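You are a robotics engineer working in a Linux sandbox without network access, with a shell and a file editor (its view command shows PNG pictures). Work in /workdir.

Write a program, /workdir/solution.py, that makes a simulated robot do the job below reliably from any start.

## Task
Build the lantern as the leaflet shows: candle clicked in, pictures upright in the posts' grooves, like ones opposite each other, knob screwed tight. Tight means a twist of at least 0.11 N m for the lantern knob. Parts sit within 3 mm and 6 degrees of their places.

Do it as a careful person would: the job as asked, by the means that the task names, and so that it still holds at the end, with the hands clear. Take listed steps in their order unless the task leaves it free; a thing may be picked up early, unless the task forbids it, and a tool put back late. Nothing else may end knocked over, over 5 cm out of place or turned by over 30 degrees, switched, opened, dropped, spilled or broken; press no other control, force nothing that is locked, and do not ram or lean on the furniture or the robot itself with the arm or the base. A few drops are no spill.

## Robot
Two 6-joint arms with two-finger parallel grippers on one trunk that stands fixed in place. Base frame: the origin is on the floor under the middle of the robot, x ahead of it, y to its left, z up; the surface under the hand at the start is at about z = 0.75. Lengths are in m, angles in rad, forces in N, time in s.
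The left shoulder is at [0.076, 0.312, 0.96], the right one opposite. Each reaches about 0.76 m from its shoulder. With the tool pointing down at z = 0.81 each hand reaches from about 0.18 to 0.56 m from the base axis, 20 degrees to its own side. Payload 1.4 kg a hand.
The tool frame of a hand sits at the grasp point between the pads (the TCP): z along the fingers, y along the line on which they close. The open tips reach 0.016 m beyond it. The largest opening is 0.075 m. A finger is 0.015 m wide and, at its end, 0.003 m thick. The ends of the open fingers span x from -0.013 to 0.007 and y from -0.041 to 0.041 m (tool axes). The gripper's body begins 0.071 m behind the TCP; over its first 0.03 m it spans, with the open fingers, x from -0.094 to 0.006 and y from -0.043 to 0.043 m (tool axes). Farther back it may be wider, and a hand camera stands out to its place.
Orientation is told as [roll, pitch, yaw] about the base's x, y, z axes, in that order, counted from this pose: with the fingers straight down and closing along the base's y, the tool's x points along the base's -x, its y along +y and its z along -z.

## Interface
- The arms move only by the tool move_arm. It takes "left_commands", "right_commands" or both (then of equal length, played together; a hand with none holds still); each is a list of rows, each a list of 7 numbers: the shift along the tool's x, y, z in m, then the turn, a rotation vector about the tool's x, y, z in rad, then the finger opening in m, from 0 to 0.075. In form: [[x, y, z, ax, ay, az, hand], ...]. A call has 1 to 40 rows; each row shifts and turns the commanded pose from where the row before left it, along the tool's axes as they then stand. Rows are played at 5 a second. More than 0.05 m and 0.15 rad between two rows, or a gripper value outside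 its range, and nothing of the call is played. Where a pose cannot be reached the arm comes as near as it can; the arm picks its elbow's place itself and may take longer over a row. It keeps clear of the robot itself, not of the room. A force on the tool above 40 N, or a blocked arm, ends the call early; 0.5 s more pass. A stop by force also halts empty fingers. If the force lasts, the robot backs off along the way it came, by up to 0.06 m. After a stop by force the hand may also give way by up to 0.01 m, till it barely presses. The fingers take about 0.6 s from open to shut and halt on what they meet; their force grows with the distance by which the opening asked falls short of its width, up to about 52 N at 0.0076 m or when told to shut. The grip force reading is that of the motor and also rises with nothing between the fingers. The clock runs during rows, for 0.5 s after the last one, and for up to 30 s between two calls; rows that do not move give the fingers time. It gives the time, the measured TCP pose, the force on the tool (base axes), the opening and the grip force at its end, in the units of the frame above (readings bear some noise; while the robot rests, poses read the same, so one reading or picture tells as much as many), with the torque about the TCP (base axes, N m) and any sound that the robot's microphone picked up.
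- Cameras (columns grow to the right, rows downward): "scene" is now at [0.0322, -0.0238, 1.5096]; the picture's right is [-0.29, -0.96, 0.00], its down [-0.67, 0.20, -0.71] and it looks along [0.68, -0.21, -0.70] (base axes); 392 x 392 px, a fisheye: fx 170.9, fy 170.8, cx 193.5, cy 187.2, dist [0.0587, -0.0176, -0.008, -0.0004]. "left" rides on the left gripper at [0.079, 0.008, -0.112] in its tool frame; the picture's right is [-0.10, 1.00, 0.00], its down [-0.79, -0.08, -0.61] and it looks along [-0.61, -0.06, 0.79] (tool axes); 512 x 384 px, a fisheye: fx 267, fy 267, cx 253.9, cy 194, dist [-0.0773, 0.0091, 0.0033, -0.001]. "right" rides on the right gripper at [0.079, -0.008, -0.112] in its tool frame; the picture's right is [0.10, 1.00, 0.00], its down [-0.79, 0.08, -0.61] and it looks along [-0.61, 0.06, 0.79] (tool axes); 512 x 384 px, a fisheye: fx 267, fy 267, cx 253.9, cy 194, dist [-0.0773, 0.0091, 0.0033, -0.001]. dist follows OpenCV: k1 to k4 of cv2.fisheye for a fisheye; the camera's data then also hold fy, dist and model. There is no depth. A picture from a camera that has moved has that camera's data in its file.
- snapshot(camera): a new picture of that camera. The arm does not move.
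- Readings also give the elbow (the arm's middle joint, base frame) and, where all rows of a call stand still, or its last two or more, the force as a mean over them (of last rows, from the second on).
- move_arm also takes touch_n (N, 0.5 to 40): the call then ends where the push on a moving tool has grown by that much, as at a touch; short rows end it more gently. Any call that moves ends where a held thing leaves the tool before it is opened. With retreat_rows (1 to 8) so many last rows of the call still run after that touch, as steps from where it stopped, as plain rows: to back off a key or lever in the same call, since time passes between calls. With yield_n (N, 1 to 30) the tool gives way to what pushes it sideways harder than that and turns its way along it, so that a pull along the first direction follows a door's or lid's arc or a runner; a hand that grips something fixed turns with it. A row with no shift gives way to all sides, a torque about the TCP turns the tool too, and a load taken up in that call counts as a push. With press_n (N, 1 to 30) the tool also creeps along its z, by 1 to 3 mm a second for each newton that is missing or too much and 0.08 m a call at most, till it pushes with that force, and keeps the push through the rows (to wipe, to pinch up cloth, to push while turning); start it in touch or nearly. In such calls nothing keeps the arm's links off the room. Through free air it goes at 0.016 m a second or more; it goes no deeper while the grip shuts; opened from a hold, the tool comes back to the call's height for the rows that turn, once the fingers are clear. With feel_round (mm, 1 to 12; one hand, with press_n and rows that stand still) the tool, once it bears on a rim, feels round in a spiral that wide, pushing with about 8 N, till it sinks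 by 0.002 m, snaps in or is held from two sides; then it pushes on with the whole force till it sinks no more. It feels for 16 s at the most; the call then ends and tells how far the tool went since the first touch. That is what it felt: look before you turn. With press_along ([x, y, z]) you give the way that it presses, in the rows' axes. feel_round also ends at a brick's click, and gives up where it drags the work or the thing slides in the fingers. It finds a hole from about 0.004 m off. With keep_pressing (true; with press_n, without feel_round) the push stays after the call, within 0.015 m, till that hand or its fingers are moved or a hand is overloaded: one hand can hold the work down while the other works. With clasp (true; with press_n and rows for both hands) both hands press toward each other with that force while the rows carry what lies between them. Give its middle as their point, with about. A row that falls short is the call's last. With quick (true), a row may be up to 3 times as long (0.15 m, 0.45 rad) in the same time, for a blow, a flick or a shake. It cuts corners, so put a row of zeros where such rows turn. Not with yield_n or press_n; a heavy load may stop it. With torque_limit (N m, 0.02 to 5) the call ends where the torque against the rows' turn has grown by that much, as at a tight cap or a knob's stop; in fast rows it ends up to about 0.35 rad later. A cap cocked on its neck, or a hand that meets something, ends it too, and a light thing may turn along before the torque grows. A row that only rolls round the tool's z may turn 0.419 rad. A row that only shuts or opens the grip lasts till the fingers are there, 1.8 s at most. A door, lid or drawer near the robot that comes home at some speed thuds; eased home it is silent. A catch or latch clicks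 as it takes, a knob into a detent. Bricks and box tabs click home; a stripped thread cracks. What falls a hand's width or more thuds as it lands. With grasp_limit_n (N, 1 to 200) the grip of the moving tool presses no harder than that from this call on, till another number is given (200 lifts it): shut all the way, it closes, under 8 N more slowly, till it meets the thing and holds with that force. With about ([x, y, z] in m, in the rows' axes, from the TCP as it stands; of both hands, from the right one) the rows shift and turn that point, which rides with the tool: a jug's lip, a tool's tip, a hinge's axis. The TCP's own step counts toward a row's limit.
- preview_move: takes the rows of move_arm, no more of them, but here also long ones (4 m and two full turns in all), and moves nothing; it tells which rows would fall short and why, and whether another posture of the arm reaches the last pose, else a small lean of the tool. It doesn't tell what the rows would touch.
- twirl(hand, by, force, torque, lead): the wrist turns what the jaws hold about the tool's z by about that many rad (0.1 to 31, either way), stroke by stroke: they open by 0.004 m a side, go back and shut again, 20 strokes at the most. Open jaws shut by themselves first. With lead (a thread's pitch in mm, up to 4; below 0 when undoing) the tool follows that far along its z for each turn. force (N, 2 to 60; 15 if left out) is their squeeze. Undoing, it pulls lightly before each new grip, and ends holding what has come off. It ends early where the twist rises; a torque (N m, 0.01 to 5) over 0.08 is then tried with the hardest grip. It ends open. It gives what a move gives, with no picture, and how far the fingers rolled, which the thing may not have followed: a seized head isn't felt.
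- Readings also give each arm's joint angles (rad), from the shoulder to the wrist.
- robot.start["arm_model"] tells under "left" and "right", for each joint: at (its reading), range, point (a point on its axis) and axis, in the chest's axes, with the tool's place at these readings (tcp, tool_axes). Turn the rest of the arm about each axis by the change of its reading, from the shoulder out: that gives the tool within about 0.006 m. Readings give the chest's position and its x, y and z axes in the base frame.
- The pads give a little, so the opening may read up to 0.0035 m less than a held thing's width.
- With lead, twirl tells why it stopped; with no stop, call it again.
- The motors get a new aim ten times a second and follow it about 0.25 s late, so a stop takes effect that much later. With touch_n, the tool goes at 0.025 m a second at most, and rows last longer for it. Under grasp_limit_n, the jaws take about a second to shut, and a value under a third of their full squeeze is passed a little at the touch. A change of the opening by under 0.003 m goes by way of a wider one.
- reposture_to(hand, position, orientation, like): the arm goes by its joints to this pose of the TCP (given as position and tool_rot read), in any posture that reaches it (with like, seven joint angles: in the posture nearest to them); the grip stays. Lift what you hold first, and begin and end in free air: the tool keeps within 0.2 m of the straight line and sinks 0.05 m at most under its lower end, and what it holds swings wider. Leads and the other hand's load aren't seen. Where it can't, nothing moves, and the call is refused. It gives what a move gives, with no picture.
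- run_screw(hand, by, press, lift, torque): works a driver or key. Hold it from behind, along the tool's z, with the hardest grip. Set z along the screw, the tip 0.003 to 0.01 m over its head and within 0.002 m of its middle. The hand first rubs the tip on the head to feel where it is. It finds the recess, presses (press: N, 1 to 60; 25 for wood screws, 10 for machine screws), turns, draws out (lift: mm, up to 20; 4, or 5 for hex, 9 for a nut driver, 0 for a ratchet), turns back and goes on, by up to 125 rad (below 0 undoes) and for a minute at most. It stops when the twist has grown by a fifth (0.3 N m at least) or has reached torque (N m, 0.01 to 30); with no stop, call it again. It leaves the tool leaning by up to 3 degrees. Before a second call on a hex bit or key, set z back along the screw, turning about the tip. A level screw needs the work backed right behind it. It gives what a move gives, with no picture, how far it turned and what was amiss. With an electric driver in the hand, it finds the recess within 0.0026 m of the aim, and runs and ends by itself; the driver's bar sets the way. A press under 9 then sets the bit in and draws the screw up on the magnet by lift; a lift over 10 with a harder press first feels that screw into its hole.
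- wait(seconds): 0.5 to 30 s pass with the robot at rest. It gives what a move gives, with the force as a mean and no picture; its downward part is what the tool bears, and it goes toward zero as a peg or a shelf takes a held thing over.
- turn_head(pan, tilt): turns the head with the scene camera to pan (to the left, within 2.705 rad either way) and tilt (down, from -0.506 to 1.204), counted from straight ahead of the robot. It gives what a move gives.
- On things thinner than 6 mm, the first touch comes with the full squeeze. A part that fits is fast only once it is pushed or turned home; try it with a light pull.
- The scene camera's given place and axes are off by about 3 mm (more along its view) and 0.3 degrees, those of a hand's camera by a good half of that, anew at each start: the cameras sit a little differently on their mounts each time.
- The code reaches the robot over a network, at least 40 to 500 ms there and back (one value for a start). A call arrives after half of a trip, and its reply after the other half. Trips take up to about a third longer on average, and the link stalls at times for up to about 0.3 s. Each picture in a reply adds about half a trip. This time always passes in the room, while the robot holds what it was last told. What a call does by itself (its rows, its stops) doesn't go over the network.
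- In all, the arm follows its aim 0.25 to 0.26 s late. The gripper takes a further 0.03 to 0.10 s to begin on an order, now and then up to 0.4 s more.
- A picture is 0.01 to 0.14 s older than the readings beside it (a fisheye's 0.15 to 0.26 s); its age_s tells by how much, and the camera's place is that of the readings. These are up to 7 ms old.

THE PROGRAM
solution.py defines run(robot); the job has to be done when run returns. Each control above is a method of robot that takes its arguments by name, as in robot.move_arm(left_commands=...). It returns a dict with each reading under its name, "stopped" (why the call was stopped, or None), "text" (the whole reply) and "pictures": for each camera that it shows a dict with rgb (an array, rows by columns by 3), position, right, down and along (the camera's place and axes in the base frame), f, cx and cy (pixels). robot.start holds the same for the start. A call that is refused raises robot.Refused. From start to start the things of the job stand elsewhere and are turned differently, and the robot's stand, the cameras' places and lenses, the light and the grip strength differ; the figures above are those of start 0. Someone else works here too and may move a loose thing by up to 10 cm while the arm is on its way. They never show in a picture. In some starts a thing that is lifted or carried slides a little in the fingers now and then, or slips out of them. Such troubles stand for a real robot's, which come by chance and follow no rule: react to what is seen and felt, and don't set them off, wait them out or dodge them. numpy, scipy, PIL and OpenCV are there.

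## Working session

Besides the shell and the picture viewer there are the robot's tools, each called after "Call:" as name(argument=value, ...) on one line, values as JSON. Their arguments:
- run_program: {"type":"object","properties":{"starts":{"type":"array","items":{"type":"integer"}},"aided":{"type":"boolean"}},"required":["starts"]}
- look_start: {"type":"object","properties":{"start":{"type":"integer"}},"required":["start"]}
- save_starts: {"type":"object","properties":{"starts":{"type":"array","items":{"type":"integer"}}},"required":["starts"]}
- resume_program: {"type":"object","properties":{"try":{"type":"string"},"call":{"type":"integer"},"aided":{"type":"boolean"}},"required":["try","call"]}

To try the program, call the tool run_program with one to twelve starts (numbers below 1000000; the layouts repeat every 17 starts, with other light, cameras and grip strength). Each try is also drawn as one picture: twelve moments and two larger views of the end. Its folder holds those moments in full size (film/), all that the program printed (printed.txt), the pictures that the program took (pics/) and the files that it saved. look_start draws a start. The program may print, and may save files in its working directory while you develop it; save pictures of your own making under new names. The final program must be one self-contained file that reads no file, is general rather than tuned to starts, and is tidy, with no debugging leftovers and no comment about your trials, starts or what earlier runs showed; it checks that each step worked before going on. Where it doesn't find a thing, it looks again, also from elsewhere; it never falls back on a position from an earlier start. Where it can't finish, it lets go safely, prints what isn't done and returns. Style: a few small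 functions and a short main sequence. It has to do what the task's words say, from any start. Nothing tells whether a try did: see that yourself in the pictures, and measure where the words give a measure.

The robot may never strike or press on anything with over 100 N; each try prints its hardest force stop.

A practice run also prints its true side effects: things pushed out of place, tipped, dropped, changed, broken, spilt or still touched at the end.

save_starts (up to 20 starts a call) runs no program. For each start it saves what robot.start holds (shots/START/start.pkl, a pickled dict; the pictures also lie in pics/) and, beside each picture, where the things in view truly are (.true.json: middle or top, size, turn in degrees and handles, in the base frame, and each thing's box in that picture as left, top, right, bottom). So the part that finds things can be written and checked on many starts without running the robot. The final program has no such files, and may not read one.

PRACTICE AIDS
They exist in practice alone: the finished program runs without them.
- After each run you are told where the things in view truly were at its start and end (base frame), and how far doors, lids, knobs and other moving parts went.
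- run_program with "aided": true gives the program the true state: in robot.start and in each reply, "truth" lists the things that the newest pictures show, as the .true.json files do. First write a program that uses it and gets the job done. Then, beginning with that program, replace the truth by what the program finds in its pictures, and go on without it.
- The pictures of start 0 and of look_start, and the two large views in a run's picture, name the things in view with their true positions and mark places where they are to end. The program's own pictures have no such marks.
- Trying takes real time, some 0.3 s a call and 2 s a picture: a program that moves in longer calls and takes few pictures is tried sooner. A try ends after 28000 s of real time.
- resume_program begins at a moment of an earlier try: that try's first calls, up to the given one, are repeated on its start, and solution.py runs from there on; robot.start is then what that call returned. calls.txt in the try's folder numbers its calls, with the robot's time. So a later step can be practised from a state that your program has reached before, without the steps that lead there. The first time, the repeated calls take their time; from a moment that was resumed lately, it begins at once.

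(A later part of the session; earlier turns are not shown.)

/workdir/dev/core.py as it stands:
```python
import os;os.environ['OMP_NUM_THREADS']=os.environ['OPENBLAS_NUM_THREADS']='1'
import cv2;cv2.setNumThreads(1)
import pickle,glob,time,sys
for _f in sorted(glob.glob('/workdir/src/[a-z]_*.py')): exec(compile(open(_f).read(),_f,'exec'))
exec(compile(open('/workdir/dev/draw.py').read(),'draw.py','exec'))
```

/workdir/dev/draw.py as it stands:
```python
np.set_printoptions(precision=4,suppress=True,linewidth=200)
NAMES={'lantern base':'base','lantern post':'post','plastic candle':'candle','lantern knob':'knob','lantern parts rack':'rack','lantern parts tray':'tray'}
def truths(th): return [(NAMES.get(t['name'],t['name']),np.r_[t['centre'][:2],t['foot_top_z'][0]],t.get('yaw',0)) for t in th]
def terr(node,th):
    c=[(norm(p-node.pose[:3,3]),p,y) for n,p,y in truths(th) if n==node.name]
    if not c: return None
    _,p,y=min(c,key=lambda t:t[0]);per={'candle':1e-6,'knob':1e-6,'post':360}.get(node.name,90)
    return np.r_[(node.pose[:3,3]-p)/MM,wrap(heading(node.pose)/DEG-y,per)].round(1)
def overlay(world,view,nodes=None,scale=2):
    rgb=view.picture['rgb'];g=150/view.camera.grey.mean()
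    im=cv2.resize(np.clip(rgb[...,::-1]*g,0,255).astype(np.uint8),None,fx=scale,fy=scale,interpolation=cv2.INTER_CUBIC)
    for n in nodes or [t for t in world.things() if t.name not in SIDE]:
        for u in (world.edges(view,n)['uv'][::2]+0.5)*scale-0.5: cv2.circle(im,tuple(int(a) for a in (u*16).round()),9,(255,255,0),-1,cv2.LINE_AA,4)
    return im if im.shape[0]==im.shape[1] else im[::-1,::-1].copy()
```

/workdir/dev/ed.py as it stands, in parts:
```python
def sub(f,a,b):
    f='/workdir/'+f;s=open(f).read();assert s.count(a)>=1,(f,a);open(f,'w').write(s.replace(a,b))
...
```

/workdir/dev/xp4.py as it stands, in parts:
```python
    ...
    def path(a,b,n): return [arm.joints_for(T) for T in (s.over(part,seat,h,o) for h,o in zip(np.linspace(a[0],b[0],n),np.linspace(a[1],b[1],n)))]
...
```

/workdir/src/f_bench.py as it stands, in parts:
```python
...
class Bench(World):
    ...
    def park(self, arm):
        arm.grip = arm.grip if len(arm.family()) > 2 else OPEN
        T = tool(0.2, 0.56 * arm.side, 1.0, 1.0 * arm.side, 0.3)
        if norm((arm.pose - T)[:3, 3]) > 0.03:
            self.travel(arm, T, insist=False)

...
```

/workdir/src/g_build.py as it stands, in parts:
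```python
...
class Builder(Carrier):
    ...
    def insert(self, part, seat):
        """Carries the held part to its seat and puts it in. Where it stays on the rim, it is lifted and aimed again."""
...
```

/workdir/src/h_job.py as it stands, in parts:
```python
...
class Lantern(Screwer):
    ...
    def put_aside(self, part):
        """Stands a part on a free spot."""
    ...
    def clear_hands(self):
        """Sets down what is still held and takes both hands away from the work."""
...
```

```bash
cd /workdir; sed -n 251,460p src/g_build.py; cat src/h_job.py
```

```text
        return seat.miss(part)[2] < KINDS[part.name].entry - 3 and norm(seat.miss(part)[:2]) < 8

    def tap(self, part, seat, attempt):
        """Lowers the part straight onto its seat, at three spots, till it sinks."""
        def hover(spot, height=3):
            return scatter(3 * attempt + spot, 1.0) @ seat.over(part, kind.clear + height)

        arm, kind, origin = part.parent, KINDS[part.name], part.local[:3, 3]
        self.align(part, lambda: hover(0))
        for spot in range(3):
            if spot:
                arm.line(hover(spot, 6), free=False)
                arm.settle(hover(spot), origin, tries=2)
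            low = at(z=(kind.entry - 6 - seat.miss(part)[2]) * MM) @ arm.pose
            arm.line(low, step=3 * MM, free=False)
            arm.press(origin, (low, [0, 0, -1.5]), rows=3)
            if self.sunk(part, seat):
                return True

    def drag(self, part, seat, attempt):
        """Sets the part on the rim askew, drags it to the walls and stands it up; if it doesn't sink, stirs it."""
        arm, kind, side = part.parent, KINDS[part.name], self.sides(part, seat)[int(attempt % 3 == 2)]
        self.align(part, lambda: scatter(attempt) @ askew(part, seat, side, kind.clear - kind.entry + 3))
        corner, low = put(part.local, np.r_[side, 1] * kind.corner * MM), seat.over(part, kind.entry - 4)
        down, pull = np.array([0, 0, -2.0]), seat.pose[:3, :2] @ (side * kind.drag)
        rise = (put(arm.pose, corner) - put(askew(part, seat, side, 0), corner))[2]
        arm.line(at(z=-rise - 4.5 * MM) @ arm.pose, step=3 * MM, free=False)
        arm.press(corner, (askew(part, seat, side, -3, 0), down + pull), (low, down + 0.7 * pull), (low, down + pull / 2))
        if not self.sunk(part, seat) and norm(seat.miss(part)[:2]) < 5:
            arm.press(corner, *[(seat.pose @ turn(2, 2.5 * DEG * np.sin(1.6 * a)) @ inv(seat.pose) @ low,
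                                 down + pull / 3 + 0.07 * a * np.array([np.cos(a), np.sin(a), 0])) for a in np.arange(0, 13, 0.8)], rows=2)
        return self.sunk(part, seat)

    def latch(self, part, seat, attempt):
        """Works a panel's edges into the two grooves, and sees that both posts go along with it."""
        arm, end = part.parent, self.ends(part, seat)[int(attempt % 3 == 2)]
        self.align(part, lambda: swung(part, seat, end, *LATCH_STOPS[0], PANEL.entry + 10), 2 * MM)
        stops = [swung(part, seat, end, *stop) for stop in LATCH_STOPS]
        arm.line(stops[0])
        arm.line(*stops[1:], step=2 * MM, free=False)
        return self.in_grooves(part, seat)

    def in_grooves(self, part, seat):
        """Do both edges of the held panel lie in the grooves of their posts, however these lean?"""
        places = [post.local for post in seat.posts]
        for post in seat.posts:
            post.loosen(spread(0.2, 0.2, 0.1, 2, 2, 2))
        try:
            self.observe(part)
            mouths = [put(inv(part.pose) @ post.pose, [0, 0, 0.106]) / MM for post in seat.posts]
            return all(abs(x) < 49 and abs(y) < 2.2 for x, y, _ in mouths)
        finally:
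            for post, place in zip(seat.posts, places):
                post.set(self.base, place, spread(0.4, 0.4, 0.3, 0.7, 0.7, 2))

    def clicked(self):
        return self.sounds[-1:] == ['snap']

    def push_home(self, part, seat, attempt):
        """Pushes the started part down, and tells whether it has come home: the candle by its click, a panel by its depth, others by sight."""
        arm, kind, home = part.parent, KINDS[part.name], seat.over(part, 0)
        arm.line(home, step=5 * MM, free=False)
        arm.press(part.local[:3, 3], (home, [0, 0, -kind.push * (1 + 0.2 * min(attempt, 2))]), (home, [0, 0, -1]), rows=4)
        arm.relax()
        if part is self.candle:
            return self.clicked() or attempt >= 2       # a candle that does not click is let go and gripped anew
        if kind is not PANEL:
            self.observe(part)
        return self.sunk(part, seat) and seat.miss(part)[2] < 4

    def check_seated(self, part, seat):
        """Sees that the part has stayed in its seat; in doubt, from one more side."""
        self.base.loosen(spread(2, 2, 0, 0, 0, 1.5))
        views, slack = [self.look(arm) for arm in self.arms], 4.5 if part in self.panels else 2.7
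        if part is self.candle and not self.clicked():
            raise Failed('the candle has not clicked in')
        for arm in (*self.arms, None):
            if part is self.candle or any(view.seen.get(part) for view in views) and norm(seat.miss(part)) < slack:
                return
            if arm:
                self.park(self.other(arm))
                views = [self.face(arm, put(seat.pose, part.shape.middle), 30 * DEG)]
        raise Failed(f'the {part.name} does not sit in its place')

    def insert(self, part, seat):
        """Carries the held part to its seat and puts it in. Where it stays on the rim, it is lifted and aimed again."""
        arm, kind = part.parent, KINDS[part.name]
        start = self.latch if kind is PANEL else self.drag if kind.drag else self.tap
        self.watch(part, seat)
        self.travel(arm, seat.over(part, kind.clear + 12))
        for attempt in range(TRIES):
            if attempt % 4 == 3:
                self.watch(part, seat, 0.6 * (-1) ** (attempt // 4))
            self.observe(part)
            if start(part, seat, attempt) and self.push_home(part, seat, attempt):
                self.release(part, seat)
                return self.check_seated(part, seat)
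            self.raise_clear(part, seat)
        raise Failed(f'the {part.name} does not go in')

    def raise_clear(self, part, seat):
        """Lifts the held part straight out of its seat."""
        arm, rise = part.parent, KINDS[part.name].clear + 8 - seat.miss(part)[2]
        if rise > 0 and norm(seat.miss(part)[:2]) < 40:
            arm.relax()
            arm.line(at(z=rise * MM) @ arm.pose, free=False)
            self.base.loosen(spread(2, 2, 0, 0, 0, 1.5))


# ---------------------------------------------------------------- the knob

TWIST = 0.2                          # N m that count as tight: 0.11, and the joints' friction on top
NOTCH = 10 * DEG                     # from one pose of a stroke to the next
SQUEEZE = 26                         # N on the knob, so that the fingers slip before the thread is harmed


class Screwer(Builder):
    """Screws the knob on, in strokes about its axis."""

    def stroke(self, arm, holds, lift=5 * MM):
        """The longest run of tool poses that turns the knob clockwise with one of these holds, the flatter the worse."""
        axis, obstacles, runs = at(*self.frame.pose[:2, 3]), self.obstacles(arm, [self.other(arm), self.knob]), []

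        def fits(T):
            return (strain(arm.joints_for(T)) < 3 and strain(arm.joints_for(at(z=lift) @ T)) < 5
                    and gap([(hand_shape(45), T)], obstacles) > 4 * MM)

        for T in holds:
            first = arm.bearing(axis[:3, 3]) + 90 * DEG - heading(T @ DOWN)
            for good, run in itertools.groupby([axis @ turn(2, first - k * NOTCH) @ inv(axis) @ T for k in range(19)], fits):
                run = list(run)[:16]
                runs += [(len(run) - np.arccos(min(1, -T[2, 2])) / (5 * DEG), run)] if good and len(run) > 3 else []
        if not runs:
            raise Failed('the hand cannot turn the knob')
        return max(runs, key=lambda r: r[0])[1]

    def start_thread(self, knob, seat):
        """Sets the held knob on the stud and turns it, till the thread holds it against a light pull."""
        arm = knob.parent
        for attempt in range(TRIES):
            run = self.stroke(arm, [seat.over(knob, 8)], 20 * MM)
            seat.local = seat.local @ turn(2, heading(inv(seat.pose) @ run[0] @ knob.local))
            self.watch(knob, seat, 0.5 * (attempt % 3 - 1) * (attempt > 0))
            self.travel(arm, seat.over(knob, 24))
            self.check_hold(knob)
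            if any(self.tap(knob, seat, 2 * attempt + again) for again in range(3)):
                self.park(self.other(arm))
                arm.line(*[seat.pose @ at(z=8 * MM, yaw=-k * NOTCH) @ inv(knob.local) for k in range(1, len(run))],
                         step=14 * MM, free=False, push=2)
                arm.line(at(z=8 * MM) @ arm.pose, free=False)
                self.frame.loosen(spread(2, 2, 2, 1, 1, 3))
                self.check_hold(knob)
                if seat.miss(knob)[2] < 11:
                    arm.line(at(z=-3 * MM) @ arm.pose, free=False)
                    self.let_go(arm, seat, 7.5)
                    return arm
            self.raise_clear(knob, seat)
        raise Failed('the knob does not take the thread')

    def let_go(self, arm, seat, height):
        """Opens the fingers round the knob, which stays on the stud at about this height (mm)."""
        arm.relax()
        arm.fingers(0.045)
        self.knob.set(self.frame, seat.local @ at(z=height * MM), spread(0.5, 0.5, 1, 0.5, 0.5, 0))
        self.frame.loosen(spread(1, 1, 1, 0.5, 0.5, 2))

    def regrip(self, arm):
        """Turns the open hand back, looks, grips the knob anew, and gives the poses of the next stroke."""
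        def run():
            return self.stroke(arm, [at(*self.knob.pose[:3, 3]) @ grip_pose(KINDS['knob'], 0, tilt) for tilt in range(0, 46, 5)])

        poses = run()
        nearest = np.argmin([norm(untwist(inv(arm.pose) @ T)[3:]) for T in poses])
        if norm(untwist(inv(arm.pose) @ poses[nearest])[:3]) > 25 * MM:
            self.park(self.other(arm))
            self.travel(arm, poses[0] @ BACK)
            self.look(arm)
            poses, nearest = run(), 0
        arm.line(*poses[nearest::-3], poses[0], step=24 * MM)
        self.base.loosen(spread(2, 2, 0, 0, 0, 8))
        self.expect(arm, [self.knob])
        poses = run()
        arm.settle(poses[0], PINCH[:3, 3], 2 * MM, 2)
        arm.fingers(0, SQUEEZE)
        if not has_hold(arm, self.knob):
            raise Failed('the fingers missed the knob')
        return poses

    def tighten(self, arm, seat):
        """Turns the started knob. Once it is down on the roof, it goes bit by bit, till the full twist has stayed on it twice running."""
        tight = 0
        for _ in range(50):
            poses, height = self.regrip(arm), seat.miss(self.knob)[2]
            with contextlib.suppress(Failed):
                if height > 2.5:
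                    arm.line(*poses[1:], step=20 * MM, free=False, push=2)
                for k in range(1, len(poses) - 2, 3):
                    if height <= 2.5 and tight < 2:
                        arm.line(*poses[k:k + 3], step=12 * MM, free=False, push=6)
                        tight = tight + 1 if arm.torque >= TWIST else 0
            self.let_go(arm, seat, max(0, height - len(poses) / 36))
            if tight == 2:
                return arm.withdraw()
        raise Failed('the knob does not come tight')


# ---------------------------------------------------------------- the lantern

SIDES = [turn(2, k * np.pi / 2) @ at(0, PITCH * MM, 0.0215) for k in range(4)]
POST_PLACES = [turn(2, k * np.pi / 2) @ at(-PITCH * MM, -PITCH * MM, 0.0102) for k in range(4)]
HEIGHTS = {'candle': 0.022, 'top frame': 0.122, 'large roof': 0.133, 'small roof': 0.169, 'knob': 0.199}     # of their seats


class Lantern(Screwer):
    """The leaflet's steps."""

    def attempt(self, part, seat, put_in):
        """Takes the part and puts it in. After a mishap it finds the part again and starts over; after two, by way of a free spot."""
        self.elbow_room, self.tried = ELBOW_ROOM, collections.Counter()
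        for mishaps in range(6):
            try:
                if mishaps == 2 and part.name in HEIGHTS and seat.holder:
                    self.put_aside(part)
                if part.parent not in self.arms:
                    self.take(part, seat)
                return put_in(part, seat)
            except Failed as trouble:
                print(trouble)
                with contextlib.suppress(Failed):
                    self.recover(part, seat)
        raise Failed(f'the {part.name} is not in its place')

    def recover(self, part, seat):
        """Gets clear with a part that is still in the fingers; looks for any other."""
        arm, rests = part.parent, [UPRIGHT] + [LYING[name] for name in LYING if name == part.name]
        if arm in self.arms:
            if has_hold(arm, part):
                return self.raise_clear(part, seat)
            part.stand(part.pose, UPRIGHT, spread(6, 6, 2, 0.1, 0.1, 4))
            part.sighted = False
            arm.line(at(z=0.02) @ arm.pose)
        self.locate(self.rack if part.parent is self.rack else part, rests)

    def crowding(self, pose):
        """The loose parts that would be in the way of the base at this pose."""
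        return [p for p in self.things() if p.name in HEIGHTS and gap([(self.base.shape, pose)], [(p.shape, p.pose)], 0.04) < 0.035]

    def shut_in(self):
        """The parts that will be hard to get at once the lantern's walls stand."""
        self.base.shape = SHAPES['walls']
        parts = [p for p in (self.frame, self.large, self.small, self.knob) if norm(p.pose[:2, 3] - self.base.pose[:2, 3]) < 0.3
                 and self.plan(p, self.base.pose @ at(z=HEIGHTS[p.name]))[0] > 7]
        self.base.shape = SHAPES['base']
        return parts

    def awkwardness(self, pose):
        """How hard it would be to get at the base at this pose, and to slide the panels in."""
        if gap([(self.base.shape, pose)], [(self.rack.shape, self.rack.pose)]) < 8 * MM or put(pose, self.base.shape.points)[:, 0].min() < self.edge:
            return np.inf
        grips = [at(z=0.125) @ grip_pose(PANEL, yaw, tilt) for yaw in (0, 180) for tilt in (15, 30, 40)]
        worst = max(min(strain(backward(1, pose @ side @ grip)) for grip in grips) for side in SIDES)
        return worst + 12 * max(0, norm(pose[:2, 3] - [0.06, -0.3]) - 0.42) + sum(0.4 if p is self.candle else 0.6 for p in self.crowding(pose))

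    def place_base(self):
        """Brings the base to a place beside the rack where both hands can work on it."""
        x0, y0 = max(self.edge + 0.08, 0.28), self.rack.pose[1, 3]
        places = [at(x0 + x, y0 - y, TABLE, yaw * DEG) for x in np.arange(0, 0.2, 0.02) for y in (0.195, 0.21, 0.225) for yaw in range(-30, 31, 10)]
        best = min(places, key=self.awkwardness)
        if self.awkwardness(self.base.pose) < self.awkwardness(best) + 0.3:
            best = self.base.pose
        for part in self.crowding(best):
            self.put_aside(part)
        if norm(best - self.base.pose) > 0.05:
            self.attempt(self.base, Seat(None, best), self.set_down)
        for part in self.shut_in():
            with contextlib.suppress(Failed):
                self.put_aside(part)

    def free_spots(self, part, arm):
        """The best few spots for the part on this arm's side, clear of the work: bare, roomy and handy. Each comes with its cost."""
        obstacles = [(t.shape, t.pose) for t in self.things() if t.name in SEEN and t is not part]
        outline = part.shape.points * [1, 1, 0] * (1 + 0.015 / part.shape.points[:, 0].max())
        turned, spots = heading(inv(part.local) @ DOWN) * (part.parent is arm), []
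        for x, y in itertools.product(np.arange(0.09, 0.36, 0.025), np.arange(0, 0.2, 0.025)):
            place = np.array([self.edge + x, self.rack.pose[1, 3] + (0.26 + y if arm.side > 0 else -0.41 - y), TABLE])
            T = at(*place, (arm.side > 0) * arm.bearing(place) - turned)
            room, reach = gap([(part.shape, T)], obstacles, 0.12), norm(place[:2] - [0.06, 0.3 * arm.side])
            if room > 0.012:
                spots.append((3 * self.unevenness(put(T, outline)) + 0.04 / room + 40 * (reach - 0.4) ** 2, T))
        return sorted(spots, key=lambda spot: spot[0])[:12:3]

    def put_aside(self, part):
        """Stands a part on a free spot."""
        def effort(T):
            return strain(holder.joints_for(T @ inv(part.local))) if holder else self.plan(part, T)[0]

        holder = part.parent if part.parent in self.arms else None
        spots = [(cost + effort(T), T) for arm in self.arms for cost, T in self.free_spots(part, arm)]
        cost, place = min(spots, key=lambda spot: spot[0], default=(np.inf, None))
        if cost == np.inf:
            raise Failed(f'there is no room for the {part.name}')
        self.attempt(part, Seat(None, place), self.set_down)

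    def insert_candle(self):
        self.attempt(self.candle, Seat(self.base, at(z=HEIGHTS['candle'])), self.insert)

    def insert_posts(self):
        """Each post goes to the corner at which its grooves face inward with the least turn; the far ones go first."""
        cost = [[self.plan(post, self.base.pose @ place)[0] for place in POST_PLACES] for post in self.posts]
        order = min(itertools.permutations(range(4)), key=lambda o: sum(min(cost[i][k], 99) for k, i in enumerate(o)))
        self.posts = [self.posts[i] for i in order]
        for k in sorted(range(4), key=lambda k: -norm((self.base.pose @ POST_PLACES[k])[:2, 3] - [0.06, 0.3])):
            self.attempt(self.posts[k], Seat(self.base, POST_PLACES[k]), self.insert)

    def insert_panels(self):
        """The blossom panels go in opposite each other, then the fish panels."""
        free = list(range(4))
        for name in ('blossom panel', 'fish panel'):
            pair = [panel for panel in self.panels if panel.name == name]
            cost = {(p, k): min(self.plan(p, self.base.pose @ SIDES[k])[0], 99) for p in pair for k in free}
            first = min(free, key=lambda k: cost[pair[0], k] + cost[pair[1], (k + 2) % 4])
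            for panel, k in zip(pair, (first, (first + 2) % 4)):
                free.remove(k)
                self.attempt(panel, Seat(self.base, SIDES[k], [self.posts[(k + 2) % 4], self.posts[(k + 3) % 4]]), self.insert)

    def on_frame(self, part):
        return Seat(self.frame, at(z=HEIGHTS[part.name] - HEIGHTS['top frame']))

    def put_on_top(self):
        self.attempt(self.frame, Seat(self.base, at(z=HEIGHTS['top frame']), self.posts), self.insert)
        for part in (self.large, self.small):
            self.attempt(part, self.on_frame(part), self.insert)

    def screw_knob(self):
        """A knob that is on its thread is not taken off again after a mishap."""
        seat = self.on_frame(self.knob)
        for _ in range(4):
            if self.knob.parent is not self.frame:
                arm = self.attempt(self.knob, seat, self.start_thread)
            try:
                return self.tighten(arm, seat)
            except Failed as trouble:
                print(trouble)
                with contextlib.suppress(Failed):
                    arm.fingers(0.045)
                    arm.withdraw()
                    self.recover(self.knob, seat)
        raise Failed('the knob is not tight')

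    def clear_hands(self):
        """Sets down what is still held and takes both hands away from the work."""
        for part in [t for t in self.things() if t.name in KINDS and t.parent in self.arms]:
            with contextlib.suppress(Failed):
                self.put_aside(part)
        for arm in self.arms * 2:
            with contextlib.suppress(Failed):
                self.park(arm)


def run(robot):
    lantern = Lantern(robot)
    steps = [lantern.survey, lantern.place_base, lantern.insert_candle, lantern.insert_posts,
             lantern.insert_panels, lantern.put_on_top, lantern.screw_knob]
    try:
        while steps:
            steps[0]()
            del steps[0]
        print('The lantern is built.')
    except (Failed, robot.Refused) as trouble:
        print(f'Stopped, as {trouble}. Not done:', ', '.join(step.__name__.replace('_', ' ') for step in steps))
    lantern.clear_hands()
```

```bash
cd /workdir; cat dev/dry.py; echo ------; cat dev/drylib.py; echo ------; cat dev/hooks.py; echo -----; cat dev/b.sh; cat dev/build.py
```

```text
from core import *
import json
class Refused(Exception): pass
class Fake:
    Refused=Refused
    def turn_head(s,**k): pass
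def layout(s):
    th=[]
    for f in glob.glob(f'shots/{s}/pics/*.true.json'): th+=json.load(open(f))['things']
    T={}
    for n,p,y in truths(th): T.setdefault(n,{})[tuple(p)]=y
    if 'knob' not in T: T['knob']={(0.724,-0.375,0.75):0}
    P=sorted(T['post'].items());d=np.subtract(P[3][0],P[0][0]);yaw=np.arctan2(d[1],d[0])
    return T,at(*P[0][0][:2],TABLE,yaw)@at(0.1,0.085),[y for _,y in P]
class Dry(Lantern):
    def look(s,arm):
        v=type('V',(),{})();v.seen={t:True for t in s.things()};s.looks+=1;return v
    def plan(s,part,pose,**k):
        r=super().plan(part,pose,**k);s.last=r;return r
    def take(s,part,seat):
        p=part.pose;super().take(part,seat);c,arm,g,l,_=s.last;g,l=grip_pose(KINDS[part.name],*g),grip_pose(KINDS[part.name],*g,l);z=(p@l)[:3,2];y=lambda T:round(heading(T@DOWN)/DEG-0)
        print(f' {part.name[:5]}:{arm.name[0]}{c:.1f} t{np.arccos(-g[2,2])/DEG:.0f} {y(p@g)}>{y(seat.pose@g)}',end='')
    def recover(s,part,seat): raise Failed('give up')
    def unevenness(s,P):
        d=np.abs(P[:,:2]-s.rack.pose[:2,3]+[0,0.5])-[0.16,0.15];inside=d.max(1)<-0.008
        return 0.1 if inside.all() or (d.max(1)>0).all() else 0.6
    def set_down(s,part,seat): print(f'>{seat.pose[:2,3].round(2).tolist()}',end='');super().set_down(part,seat)
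    def stroke(s,arm,holds,*a):
        r=super().stroke(arm,holds,*a);s.st=f'{len(r)*10-10}t{np.arccos(-r[0][2,2])/DEG:.0f}';return r
    def start_thread(s,k,seat):
        s.stroke(k.parent,[seat.over(k,8)],0.02);print(' first',s.st,end='');m=seat.miss;seat.miss=lambda p:np.zeros(3);return super().start_thread(k,seat)
    def tighten(s,k,seat): super().tighten(k,seat);print(' then',s.st,end='')
    def push_home(s,part,seat,k): s.sounds=['snap'];super().push_home(part,seat,k);return True
    def in_grooves(s,part,seat): super().in_grooves(part,seat);return True
    def face(s,arm,point,*a,**k):
        v=super().face(arm,point,*a,**k);print(f'/{norm(arm.camera.pose[:3,3]-point)*100:.0f}',end='');return v
def patch(a):
    a.torque=0.3
    def play(aims,rest=1,**o):
        if len(aims): a.aim=aims[-1]
    def move(path,free=True,push=0): a.q=path[-1];a.weight=a.load(a.q);a.opening=a.grip or a.opening;a.shape=hand_shape(round(a.opening/MM))
    def fingers(o,limit=0):
        a.grip=o;a.opening=o or a.opening-(22 if a.opening!=0.045 else 17)*MM
    a.play,a.move,a.fingers=play,move,fingers;a.press=lambda p,*st,**o:move([a.joints_for(st[-1][0])]);a.settle=lambda T,*k,**o:move([a.joints_for(T)]);a.sync=lambda:0
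for s in map(int,sys.argv[1:]):
    rb=Fake();rb.start=pickle.load(open(f'shots/{s}/start.pkl','rb'));b=Dry(rb);b.looks=0;T,R,yaws=layout(s);t0=time.time()
    for a in b.arms: patch(a);b.park(a);a.sighted=True
    Z=spread(0,0,0,0,0,0);b.rack.set(None,R,Z);b.edge=R[0,3]-0.21;b.leaflet.set(None,at(*R[:3,3]),Z)
    for i,(post,panel) in enumerate(zip(b.posts,b.panels)):
        post.set(b.rack,at(0.052*i-0.1,-0.085,0.008,yaws[i]*DEG-heading(R)),Z);panel.set(b.rack,at(0.052*i-0.102,0.04,0.006,np.pi/2),Z)
    for p in(b.base,b.frame,b.large,b.small,b.knob,b.candle):
        (q,y),=list(T[p.name].items())[:1];p.set(None,at(*q,y*DEG),Z)
    print(s,end=':')
    try:
        b.place_base();print(' @',b.base.pose[:2,3].round(2),round(wrap(heading(b.base.pose)/DEG,90)),round(b.awkwardness(b.base.pose),1),end='')
        b.insert_candle();b.insert_posts();b.insert_panels();b.put_on_top();b.screw_knob();b.clear_hands()
    except Failed as e: print('  FAILED',e,end='')
    print(f' [{time.time()-t0:.0f}s {b.looks}]',flush=True)
------
from core import *
import json
class Refused(Exception): pass
class Fake:
    Refused=Refused
    def turn_head(s,**k): pass
def layout(s):
    th=[]
    for f in glob.glob(f'shots/{s}/pics/*.true.json'): th+=json.load(open(f))['things']
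    T={}
    for n,p,y in truths(th): T.setdefault(n,{})[tuple(p)]=y
    if 'knob' not in T: T['knob']={(0.724,-0.375,0.75):0}
    P=sorted(T['post'].items());d=np.subtract(P[3][0],P[0][0]);yaw=np.arctan2(d[1],d[0])
    return T,at(*P[0][0][:2],TABLE,yaw)@at(0.1,0.085),[y for _,y in P]
class Dry(Lantern):
    def look(s,arm):
        v=type('V',(),{})();v.seen={t:True for t in s.things()};s.looks+=1;return v
    def plan(s,part,pose,**k):
        r=super().plan(part,pose,**k);s.last=r;return r
    def take(s,part,seat):
        p=part.pose;super().take(part,seat);c,arm,g,l,_=s.last;g,l=grip_pose(KINDS[part.name],*g),grip_pose(KINDS[part.name],*g,l);z=(p@l)[:3,2];y=lambda T:round(heading(T@DOWN)/DEG-0)
        print(f' {part.name[:5]}:{arm.name[0]}{c:.1f} t{np.arccos(-g[2,2])/DEG:.0f} {y(p@g)}>{y(seat.pose@g)}',end='')
    def recover(s,part,seat): raise Failed('give up')
    def unevenness(s,P):
        d=np.abs(P[:,:2]-s.rack.pose[:2,3]+[0,0.5])-[0.16,0.15];inside=d.max(1)<-0.008
        return 0.1 if inside.all() or (d.max(1)>0).all() else 0.6
    def set_down(s,part,seat): print(f'>{seat.pose[:2,3].round(2).tolist()}',end='');super().set_down(part,seat)
    def stroke(s,arm,holds,*a):
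        r=super().stroke(arm,holds,*a);s.st=f'{len(r)*10-10}t{np.arccos(-r[0][2,2])/DEG:.0f}';return r
    def start_thread(s,k,seat):
        s.stroke(k.parent,[seat.over(k,8)],0.02);print(' first',s.st,end='');m=seat.miss;seat.miss=lambda p:np.zeros(3);return super().start_thread(k,seat)
    def tighten(s,k,seat): super().tighten(k,seat);print(' then',s.st,end='')
    def push_home(s,part,seat,k): s.sounds=['snap'];super().push_home(part,seat,k);return True
    def in_grooves(s,part,seat): super().in_grooves(part,seat);return True
    def face(s,arm,point,*a,**k):
        v=super().face(arm,point,*a,**k);print(f'/{norm(arm.camera.pose[:3,3]-point)*100:.0f}',end='');return v
def patch(a):
    a.torque=0.3
    def play(aims,rest=1,**o):
        if len(aims): a.aim=aims[-1]
    def move(path,free=True,push=0): a.q=path[-1];a.weight=a.load(a.q);a.opening=a.grip or a.opening;a.shape=hand_shape(round(a.opening/MM))
    def fingers(o,limit=0):
        a.grip=o;a.opening=o or a.opening-(22 if a.opening!=0.045 else 17)*MM
    a.play,a.move,a.fingers=play,move,fingers;a.press=lambda p,*st,**o:move([a.joints_for(st[-1][0])]);a.settle=lambda T,*k,**o:move([a.joints_for(T)]);a.sync=lambda:0
def world(s):
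    rb=Fake();rb.start=pickle.load(open(f'shots/{s}/start.pkl','rb'));b=Dry(rb);b.looks=0;T,R,yaws=layout(s)
    for a in b.arms: patch(a);b.park(a);a.sighted=True
    Z=spread(0,0,0,0,0,0);b.rack.set(None,R,Z);b.edge=R[0,3]-0.21;b.leaflet.set(None,at(*R[:3,3]),Z)
    for i,(post,panel) in enumerate(zip(b.posts,b.panels)):
        post.set(b.rack,at(0.052*i-0.1,-0.085,0.008,yaws[i]*DEG-heading(R)),Z);panel.set(b.rack,at(0.052*i-0.102,0.04,0.006,np.pi/2),Z)
    for p in(b.base,b.frame,b.large,b.small,b.knob,b.candle):
        (q,y),=list(T[p.name].items())[:1];p.set(None,at(*q,y*DEG),Z)
    return b
------
# ---- dev hooks
CK=None
import zlib,base64,pickle,time,traceback,os,builtins,re
np.set_printoptions(precision=2,suppress=True,linewidth=200)
class Spy:
    def __init__(s,robot): s.r=robot;s.n=0;s.truth={};s.t=0;s.last=None;s.log=[];s.limit=1e9
    def __getattr__(s,k):
        f=getattr(s.r,k)
        if k in('start','Refused'): return f
        def call(**a):
            if s.t>s.limit: raise RuntimeError('slow')
            s.n+=1;r=f(**a);s.t=r.get('t',s.t);s.last=s.last if k=='snapshot' else r
            if r.get('truth') is not None and k=='snapshot': s.truth=r['truth']
            for m in re.findall(r'(?:sound|heard|microphone)[^\n]*',r['text']): say('   SOUND',m)
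            if r.get('stopped') or 'out of reach' in r['text']: say('   STOP',k,r.get('stopped'),tail(r))
            return r
        return call
def hook(cls,name,before=None,after=None):
    f=getattr(cls,name)
    def g(s,*a,**k):
        if before: before(s,*a,**k)
        r=f(s,*a,**k)
        if after: after(s,r,*a,**k)
        return r
    setattr(cls,name,g)
TQ=[0];SPY=None;B=None;SC=[];NL=[0]
LOGF=open('log.txt','a',buffering=1)
def say(*a): builtins.print(f'[{SPY.n} {SPY.t:.0f}s]',*a,file=LOGF)
def print(*a,**k): say('PRINT',*a);builtins.print(f'[{SPY.n}]',' '.join(map(str,a))[:70])
def tail(r): return re.sub(r'^(t:|left_|right_|left joints|right joints|chest|head)[^\n]*\n?','',r['text'],flags=re.M).replace('\n',' ')
def rel(part,seat): return untwist(inv(seat.pose)@part.pose)*np.repeat([1/MM,1/DEG],3)
hook(Bench,'fit',after=lambda s,r,view,nodes,needed=np.inf,share=0: SC.append((nodes[0],r)) if r is not None and needed<9 else 0)
def looked(s,view,arm):
    NL[0]+=1
    say(f'look {NL[0]} {arm.name}',' '.join(f"{n.name[:3]}{r:.2f}{'' if r>=SEEN[n.name] else '!'}" for n,r in SC));SC.clear()
    os.makedirs('ov',exist_ok=True);cv2.imwrite(f'ov/{NL[0]:03d}.jpg',overlay(s,view,[t for t in s.things() if t.name in SEEN]),[1,92])
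def state(b):
    d=[]
    for n in b.nodes:
        e={k:v for k,v in n.__dict__.items() if k not in('world','robot','shape','parent','camera')};e['parent']=n.parent and b.nodes.index(n.parent);d.append(e)
    return dict(nodes=d,cov=b.cov.copy(),edge=b.edge,posts=[b.nodes.index(p) for p in b.posts],n=SPY.n,nl=NL[0],sounds=list(b.sounds))
def restore(b,st):
    for n,e in zip(b.nodes,st['nodes']):
        n.__dict__.update(e);n.parent=None if e['parent'] is None else b.nodes[e['parent']]
        n.rest=next(r for r in [UPRIGHT,*LYING.values()] if np.allclose(r,e.get('rest',UPRIGHT)));n.shape=hand_shape(round(n.opening/MM)) if n.name in SIDE else SHAPES.get(n.name)
    b.cov,b.edge,b.posts=st['cov'].copy(),st['edge'],[b.nodes[i] for i in st['posts']];NL[0]=st['nl'];b.sounds=st.get('sounds',[])
def snapped(s,view,camera):
    os.makedirs('st',exist_ok=True)
    if camera is not s.head: pickle.dump((state(s),camera.parent.name,view.picture,SPY.truth),open(f'st/{NL[0]+1:03d}.pkl','wb'))
hook(Bench,'snapshot',after=snapped)
hook(Bench,'look',after=looked)
hook(Bench,'locate',before=lambda s,p,*a:say('locate',p.name,p.known))
hook(Bench,'spot',after=lambda s,r,v,p,*a:say('spot',p.name,r,p.known and p.pose[:3,3].round(3).tolist(),p.rest is UPRIGHT))
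hook(Bench,'read_rack',after=lambda s,r:say('rack',NL[0],[round(heading(p.pose)/DEG) for p in s.posts],[p.name[:4] for p in s.panels]))
def took(s,r,part,seat): a=part.parent;say('took',part.name,a.name,a.opening,'tilt',round(np.arccos(-a.pose[2,2])/DEG));CUR[:]=[part,seat];G0[0]=part.local
G0=[0];CUR=[]
def held(s,r,part,**k):
    d=untwist(inv(PINCH)@part.local@inv(G0[0])@PINCH)*np.repeat([1/MM,1/DEG],3) if CUR and CUR[0] is part else np.zeros(6)
    if np.abs(d).max()>3: say('SLID',part.name,d);G0[0]=part.local
hook(Carrier,'check_hold',after=held)
hook(Carrier,'take',before=lambda s,p,seat:(CUR.clear(),say('TAKE',p.name,p.pose[:3,3].round(3).tolist())),after=took)
hook(Builder,'align',after=lambda s,r,part,target,*a:say('aligned',untwist(inv(target()@part.local)@part.pose)*np.repeat([1/MM,1/DEG],3)))
hook(Builder,'watch',after=lambda s,r,part,seat,*a:say('watch',round(norm((s.other(part.parent).camera.pose-seat.pose@at(z=KINDS[part.name].entry*MM))[:3,3]),3)))
hook(Arm,'press',after=lambda s,r,*a,**k:CUR and say('  pressed',len(a)-1,rel(*CUR),SPY.last.get(s.name+'_wrist_force')))
for _n in('tap','drag','latch'): hook(Builder,_n,after=lambda s,r,part,seat,k:say('  START',part.name,k,bool(r),rel(part,seat),tr() if part is s.knob else ''))
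hook(Builder,'push_home',after=lambda s,r,part,seat,k:say('  HOME',bool(r),rel(part,seat)))
hook(Builder,'observe',after=lambda s,r,part:CUR and len(CUR[1].posts)==2 and say('  mouths',*[put(inv(part.pose)@p.pose,[0,0,0.106])/MM for p in CUR[1].posts]))
hook(Builder,'insert',after=lambda s,r,part,seat:say('INSERTED',part.name,rel(part,seat)))
def tr(): return [(*t['centre'],t['yaw'],t['tilt']) for n in('lantern knob','top frame') for t in SPY.truth if t['name']==n]
hook(Screwer,'let_go',before=lambda s,arm,seat,h:say('stroke',arm.name,arm.torque,'h',round(h,1),'yaw',round(heading(s.frame.pose)/DEG),round(heading(arm.pose@DOWN)/DEG),tr() or ''))
hook(Screwer,'start_thread',after=lambda s,r,k,seat:say('THREAD',rel(k,seat),tr()))
hook(Lantern,'attempt',before=lambda s,p,*a:setattr(SPY,'limit',SPY.t+(LIMIT+500*(p is s.knob))))
LIMIT=400
NP=[0]
hook(Arm,'play',after=lambda s,r,*a,**k:SPY.log.append((SPY.n,s.name,s.aim,s.q,s.centre,s.way,SPY.last.get(s.name+'_wrist_force'))))
def dev_run(robot,steps):
    global SPY,B
    SPY=Spy(robot);t=time.time()
    try:
        if CK: SPY.start=dict(robot.wait(seconds=0.5),pictures={h:robot.snapshot(camera=h)['pictures'][h] for h in SIDE})
        B=Lantern(SPY)
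        if CK: st=pickle.loads(zlib.decompress(base64.b85decode(CK)));restore(B,st);SPY.n=st['n']+3
        for step in steps: say('STEP',step);pickle.dump(state(B),open(f'ck_{step}.pkl','wb'));getattr(B,step)()
        pickle.dump(state(B),open('ck_end.pkl','wb'))
    except Exception: say(traceback.format_exc());builtins.print(traceback.format_exc().split(chr(10))[-2][:150])
    pickle.dump(SPY.log,open('log.pkl','wb'));print('end, real',round(time.time()-t),'cpu',round(time.process_time()))
def done(s):
    s.look(s.arms[1]);say('DONE',[(t['name'][-6:],t['centre'],t['yaw'],t['tilt']) for t in SPY.truth if t['centre'][2]>0.79 and t['centre'][1]>-0.45])
Lantern.done=done
-----
# usage: [EXP=dev/x.py] b.sh "steps" [checkpoint.pkl or st/NNN.pkl]
cd /workdir; python3 dev/build.py dev/draw.py dev/hooks.py $EXP "def run(robot): dev_run(robot,'$1'.split())"
[ -n "$2" ] && python3 -c "
import zlib,base64,pickle
d=pickle.load(open('$2','rb'));d=d[0] if isinstance(d,tuple) else d
open('solution.py','a').write('CK='+repr(base64.b85encode(zlib.compress(pickle.dumps(d))))+'\n');print('resume at call',d['n'])"
true
import sys,glob
src=''.join(open(f).read() for f in sorted(glob.glob('/workdir/src/[a-z]_*.py')))
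for f in sys.argv[1:]: src+='\n'+(open(f).read() if f.endswith('.py') else f+'\n')
compile(src,'solution.py','exec');open('/workdir/solution.py','w').write(src);print(len(src.split('\n')),'lines')
```

```bash
cd /workdir; python3 - <<'E'
import sys; sys.path.insert(0,'dev')
from ed import *
f='src/h_job.py'
sub(f,"""            with contextlib.suppress(Failed):
                self.put_aside(part)
        for arm in self.arms * 2:
            with contextlib.suppress(Failed):
                self.park(arm)
""","""            with contextlib.suppress(Failed, self.robot.Refused):
                self.put_aside(part)
        for arm in self.arms * 2:
            with contextlib.suppress(Failed, self.robot.Refused):
                self.park(arm)
""")
sub(f,"""for step in steps))
    lantern.clear_hands()""","""for step in steps))
    finally:
        lantern.clear_hands()""")
E
tail -30 src/h_job.py; python3 dev/build.py
(python3 dev/dry.py 0 1 2 3 4 5 6 7 > /tmp/d1.txt 2>&1 &  python3 dev/dry.py 8 9 10 11 12 13 14 15 16 > /tmp/d2.txt 2>&1; wait); cat /tmp/d1.txt /tmp/d2.txt | sed -E 's/ t[0-9]+ -?[0-9]+>-?[0-9]+//g; s/\/[0-9]+//g' | cut -c1-420
```

```text
                print(trouble)
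                with contextlib.suppress(Failed):
                    arm.fingers(0.045)
                    arm.withdraw()
                    self.recover(self.knob, seat)
        raise Failed('the knob is not tight')

    def clear_hands(self):
        """Sets down what is still held and takes both hands away from the work."""
        for part in [t for t in self.things() if t.name in KINDS and t.parent in self.arms]:
            with contextlib.suppress(Failed, self.robot.Refused):
                self.put_aside(part)
        for arm in self.arms * 2:
            with contextlib.suppress(Failed, self.robot.Refused):
                self.park(arm)


def run(robot):
    lantern = Lantern(robot)
    steps = [lantern.survey, lantern.place_base, lantern.insert_candle, lantern.insert_posts,
             lantern.insert_panels, lantern.put_on_top, lantern.screw_knob]
    try:
        while steps:
            steps[0]()
            del steps[0]
        print('The lantern is built.')
    except (Failed, robot.Refused) as trouble:
        print(f'Stopped, as {trouble}. Not done:', ', '.join(step.__name__.replace('_', ' ') for step in steps))
    finally:
        lantern.clear_hands()
1641 lines
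0: base:r1.6>[0.42, -0.0] @ [ 0.41 -0.01] 0 1.4 candl:l1.4 post:l1.6 post:l1.6 post:l1.5 post:l1.2 bloss:l2.4 bloss:l7.8 fish :l3.2 fish :l3.4 top f:r1.4 large:r1.8 small:r1.6 knob:r1.4 first 120t30 then 120t20 [26s 156]
1: base:r1.1>[0.28, 0.01] @ [0.28 0.01] -10 0.5 candl:l1.5 post:l1.2 post:l1.2 post:l1.3 post:l1.2 bloss:l1.8 bloss:l1.7 fish :l1.7 fish :l1.9 top f:r1.4 large:r1.3 small:r1.3 knob:r1.6 first 150t30 then 150t5 [26s 156]
2: base:r1.2>[0.31, -0.11] @ [ 0.31 -0.11] -10 1.2 candl:r1.4 post:l1.9 post:l1.4 post:l1.5 post:l1.4 bloss:l1.6 bloss:l2.7 fish :r3.2 fish :l1.8 top f:r1.3 large:r1.4 small:r1.4 knob:r1.7 first 150t20 then 150t0 [28s 156]
3: base:r1.1>[0.36, -0.07] @ [ 0.36 -0.07] -10 1.0 candl:l1.5 post:l1.7 post:l1.6 post:l1.5 post:l1.3 bloss:l1.7 bloss:l3.1 fish :l1.8 fish :l2.9 top f:r1.3 large:r1.4 small:r1.5 knob:r1.3 first 150t30 then 150t5 [28s 156]
4: candl:l2.6>[0.36, 0.57] base:r1.1>[0.34, 0.01] knob:l3.6>[0.29, 0.67] @ [0.34 0.01] 10 0.7 candl:l1.3 post:l1.3 post:l1.2 post:l1.3 post:l1.2 bloss:l1.7 bloss:l1.6 fish :l1.7 fish :l2.1 top f:r1.5 large:r1.4 small:r1.4 knob:l1.3 first 140t30 then 150t5 [45s 166]
5: base:r1.2>[0.28, -0.14] @ [ 0.28 -0.14] -20 1.2 candl:l3.8 post:l2.0 post:l1.4 post:l1.5 post:l1.3 bloss:l1.7 bloss:l3.0 fish :r3.0 fish :l1.7 top f:r1.6 large:r1.3 small:r1.3 knob:r1.5 first 150t30 then 150t0 [29s 156]
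6: candl:l2.9>[0.39, 0.54] base:r1.5>[0.38, -0.06] @ [ 0.38 -0.06] 0 1.1 candl:l1.3 post:l1.9 post:l1.3 post:l1.4 post:l1.4 bloss:l1.7 bloss:l4.9 fish :l1.9 fish :l3.2 top f:r1.3 large:r1.4 small:r1.5 knob:r1.3 first 140t30 then 150t5 [37s 161]
7: base:l1.1>[0.31, -0.05] @ [ 0.31 -0.05] 0 0.8 candl:l2.2 post:l1.4 post:l1.2 post:l1.3 post:l1.2 bloss:l1.5 bloss:l2.0 fish :l1.7 fish :l2.5 top f:r1.3 large:r2.2 small:r1.4 knob:r3.1 first 140t50 then 150t0 [27s 156]
8: base:l1.1>[0.41, -0.0] @ [ 0.41 -0.  ] 0 1.3 candl:l1.9 post:l1.5 post:l1.5 post:l1.4 post:l1.2 bloss:l2.5 bloss:l7.7 fish :l3.0 fish :l3.5 top f:r1.4 large:r1.7 small:r1.7 knob:r1.4 first 120t30 then 120t20 [25s 156]
9: top f:l2.6>[0.38, 0.56] base:r1.5>[0.37, -0.0] @ [ 0.36 -0.01] 0 0.6 candl:l1.4 post:l1.5 post:l1.2 post:l1.3 post:l1.3 bloss:l2.1 bloss:l3.5 fish :l2.1 fish :l1.9 top f:l1.4 large:r1.6 small:r1.5 knob:r1.4 first 140t30 then 140t15 [30s 161]
10: knob:l2.7>[0.41, 0.5] base:r1.9>[0.38, 0.01] @ [0.38 0.01] 0 0.9 candl:l1.4 post:l1.3 post:l1.4 post:l1.4 post:l1.2 bloss:l2.0 bloss:l4.1 fish :l2.2 fish :l2.0 top f:r1.4 large:r1.6 small:r1.6 knob:l1.3 first 140t30 then 140t15 [36s 161]
11: base:l1.4>[0.38, 0.0] @ [0.38 0.  ] 0 0.8 candl:l1.5 post:l1.4 post:l1.4 post:l1.4 post:l1.2 bloss:l2.1 bloss:l4.5 fish :l2.2 fish :l2.1 top f:r1.4 large:r1.6 small:r1.6 knob:r1.4 first 140t30 then 140t20 [24s 156]
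12: base:r1.1>[0.31, -0.06] @ [ 0.31 -0.06] -10 0.6 candl:r1.4 post:l1.6 post:l1.3 post:l1.4 post:l1.3 bloss:l1.6 bloss:l2.3 fish :l1.6 fish :l2.1 top f:r1.3 large:r1.3 small:r1.3 knob:r1.4 first 150t30 then 150t0 [27s 156]
13: base:l1.1>[0.32, -0.04] @ [ 0.32 -0.04] -10 0.6 candl:r1.6 post:l1.4 post:l1.3 post:l1.3 post:l1.2 bloss:l1.5 bloss:l2.1 fish :l1.6 fish :l2.1 top f:r1.3 large:r1.3 small:r1.3 knob:r1.7 first 150t30 then 150t5 [28s 156]
14: base:l1.2>[0.31, -0.08] @ [ 0.31 -0.07] -10 0.6 candl:l2.3 post:l1.6 post:l1.3 post:l1.4 post:l1.3 bloss:l1.6 bloss:l2.3 fish :l1.6 fish :l2.3 top f:r1.3 large:r1.3 small:r1.4 knob:r1.3 first 150t30 then 150t0 [29s 156]
15: base:r1.2>[0.28, -0.09] @ [ 0.28 -0.09] -20 0.7 candl:l2.0 post:l1.5 post:l1.3 post:l1.4 post:l1.3 bloss:l1.5 bloss:l2.0 fish :l1.6 fish :l2.3 top f:r1.4 large:r1.2 small:r1.3 knob:r4.9 first 150t0 then 150t0 [28s 156]
16: base:r1.2>[0.31, -0.07] @ [ 0.31 -0.07] -10 0.6 candl:l2.1 post:l1.5 post:l1.3 post:l1.4 post:l1.3 bloss:l1.5 bloss:l2.2 fish :l1.6 fish :l2.2 top f:r1.3 large:r1.3 small:r1.3 knob:r1.3 first 150t30 then 150t0 [30s 156]
```

```bash
cd /workdir; ls runs | tail -14; d=$(ls -d runs/032* | head -1); ls $d; ls $d/pics | head -8; cat dev/core.py
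```

```text
030_start66
031_start53
032_start76
032_start77
032_start78
032_start79
032_start80
032_start81
032_start82
032_start83
032_start84
032_start85
032_start87
032_start89
calls.txt
ck_clear_hands.pkl
ck_end.pkl
ck_insert_candle.pkl
ck_insert_panels.pkl
ck_insert_posts.pkl
ck_place_base.pkl
ck_put_on_top.pkl
ck_screw_knob.pkl
ck_survey.pkl
film
film.png
log.pkl
log.txt
ov
pics
printed.txt
solution.py
st
000_left.json
000_left.png
000_right.json
000_right.png
000_scene.json
000_scene.png
010_scene.json
010_scene.png
import os;os.environ['OMP_NUM_THREADS']=os.environ['OPENBLAS_NUM_THREADS']='1'
import cv2;cv2.setNumThreads(1)
import pickle,glob,time,sys
for _f in sorted(glob.glob('/workdir/src/[a-z]_*.py')): exec(compile(open(_f).read(),_f,'exec'))
exec(compile(open('/workdir/dev/draw.py').read(),'draw.py','exec'))
```

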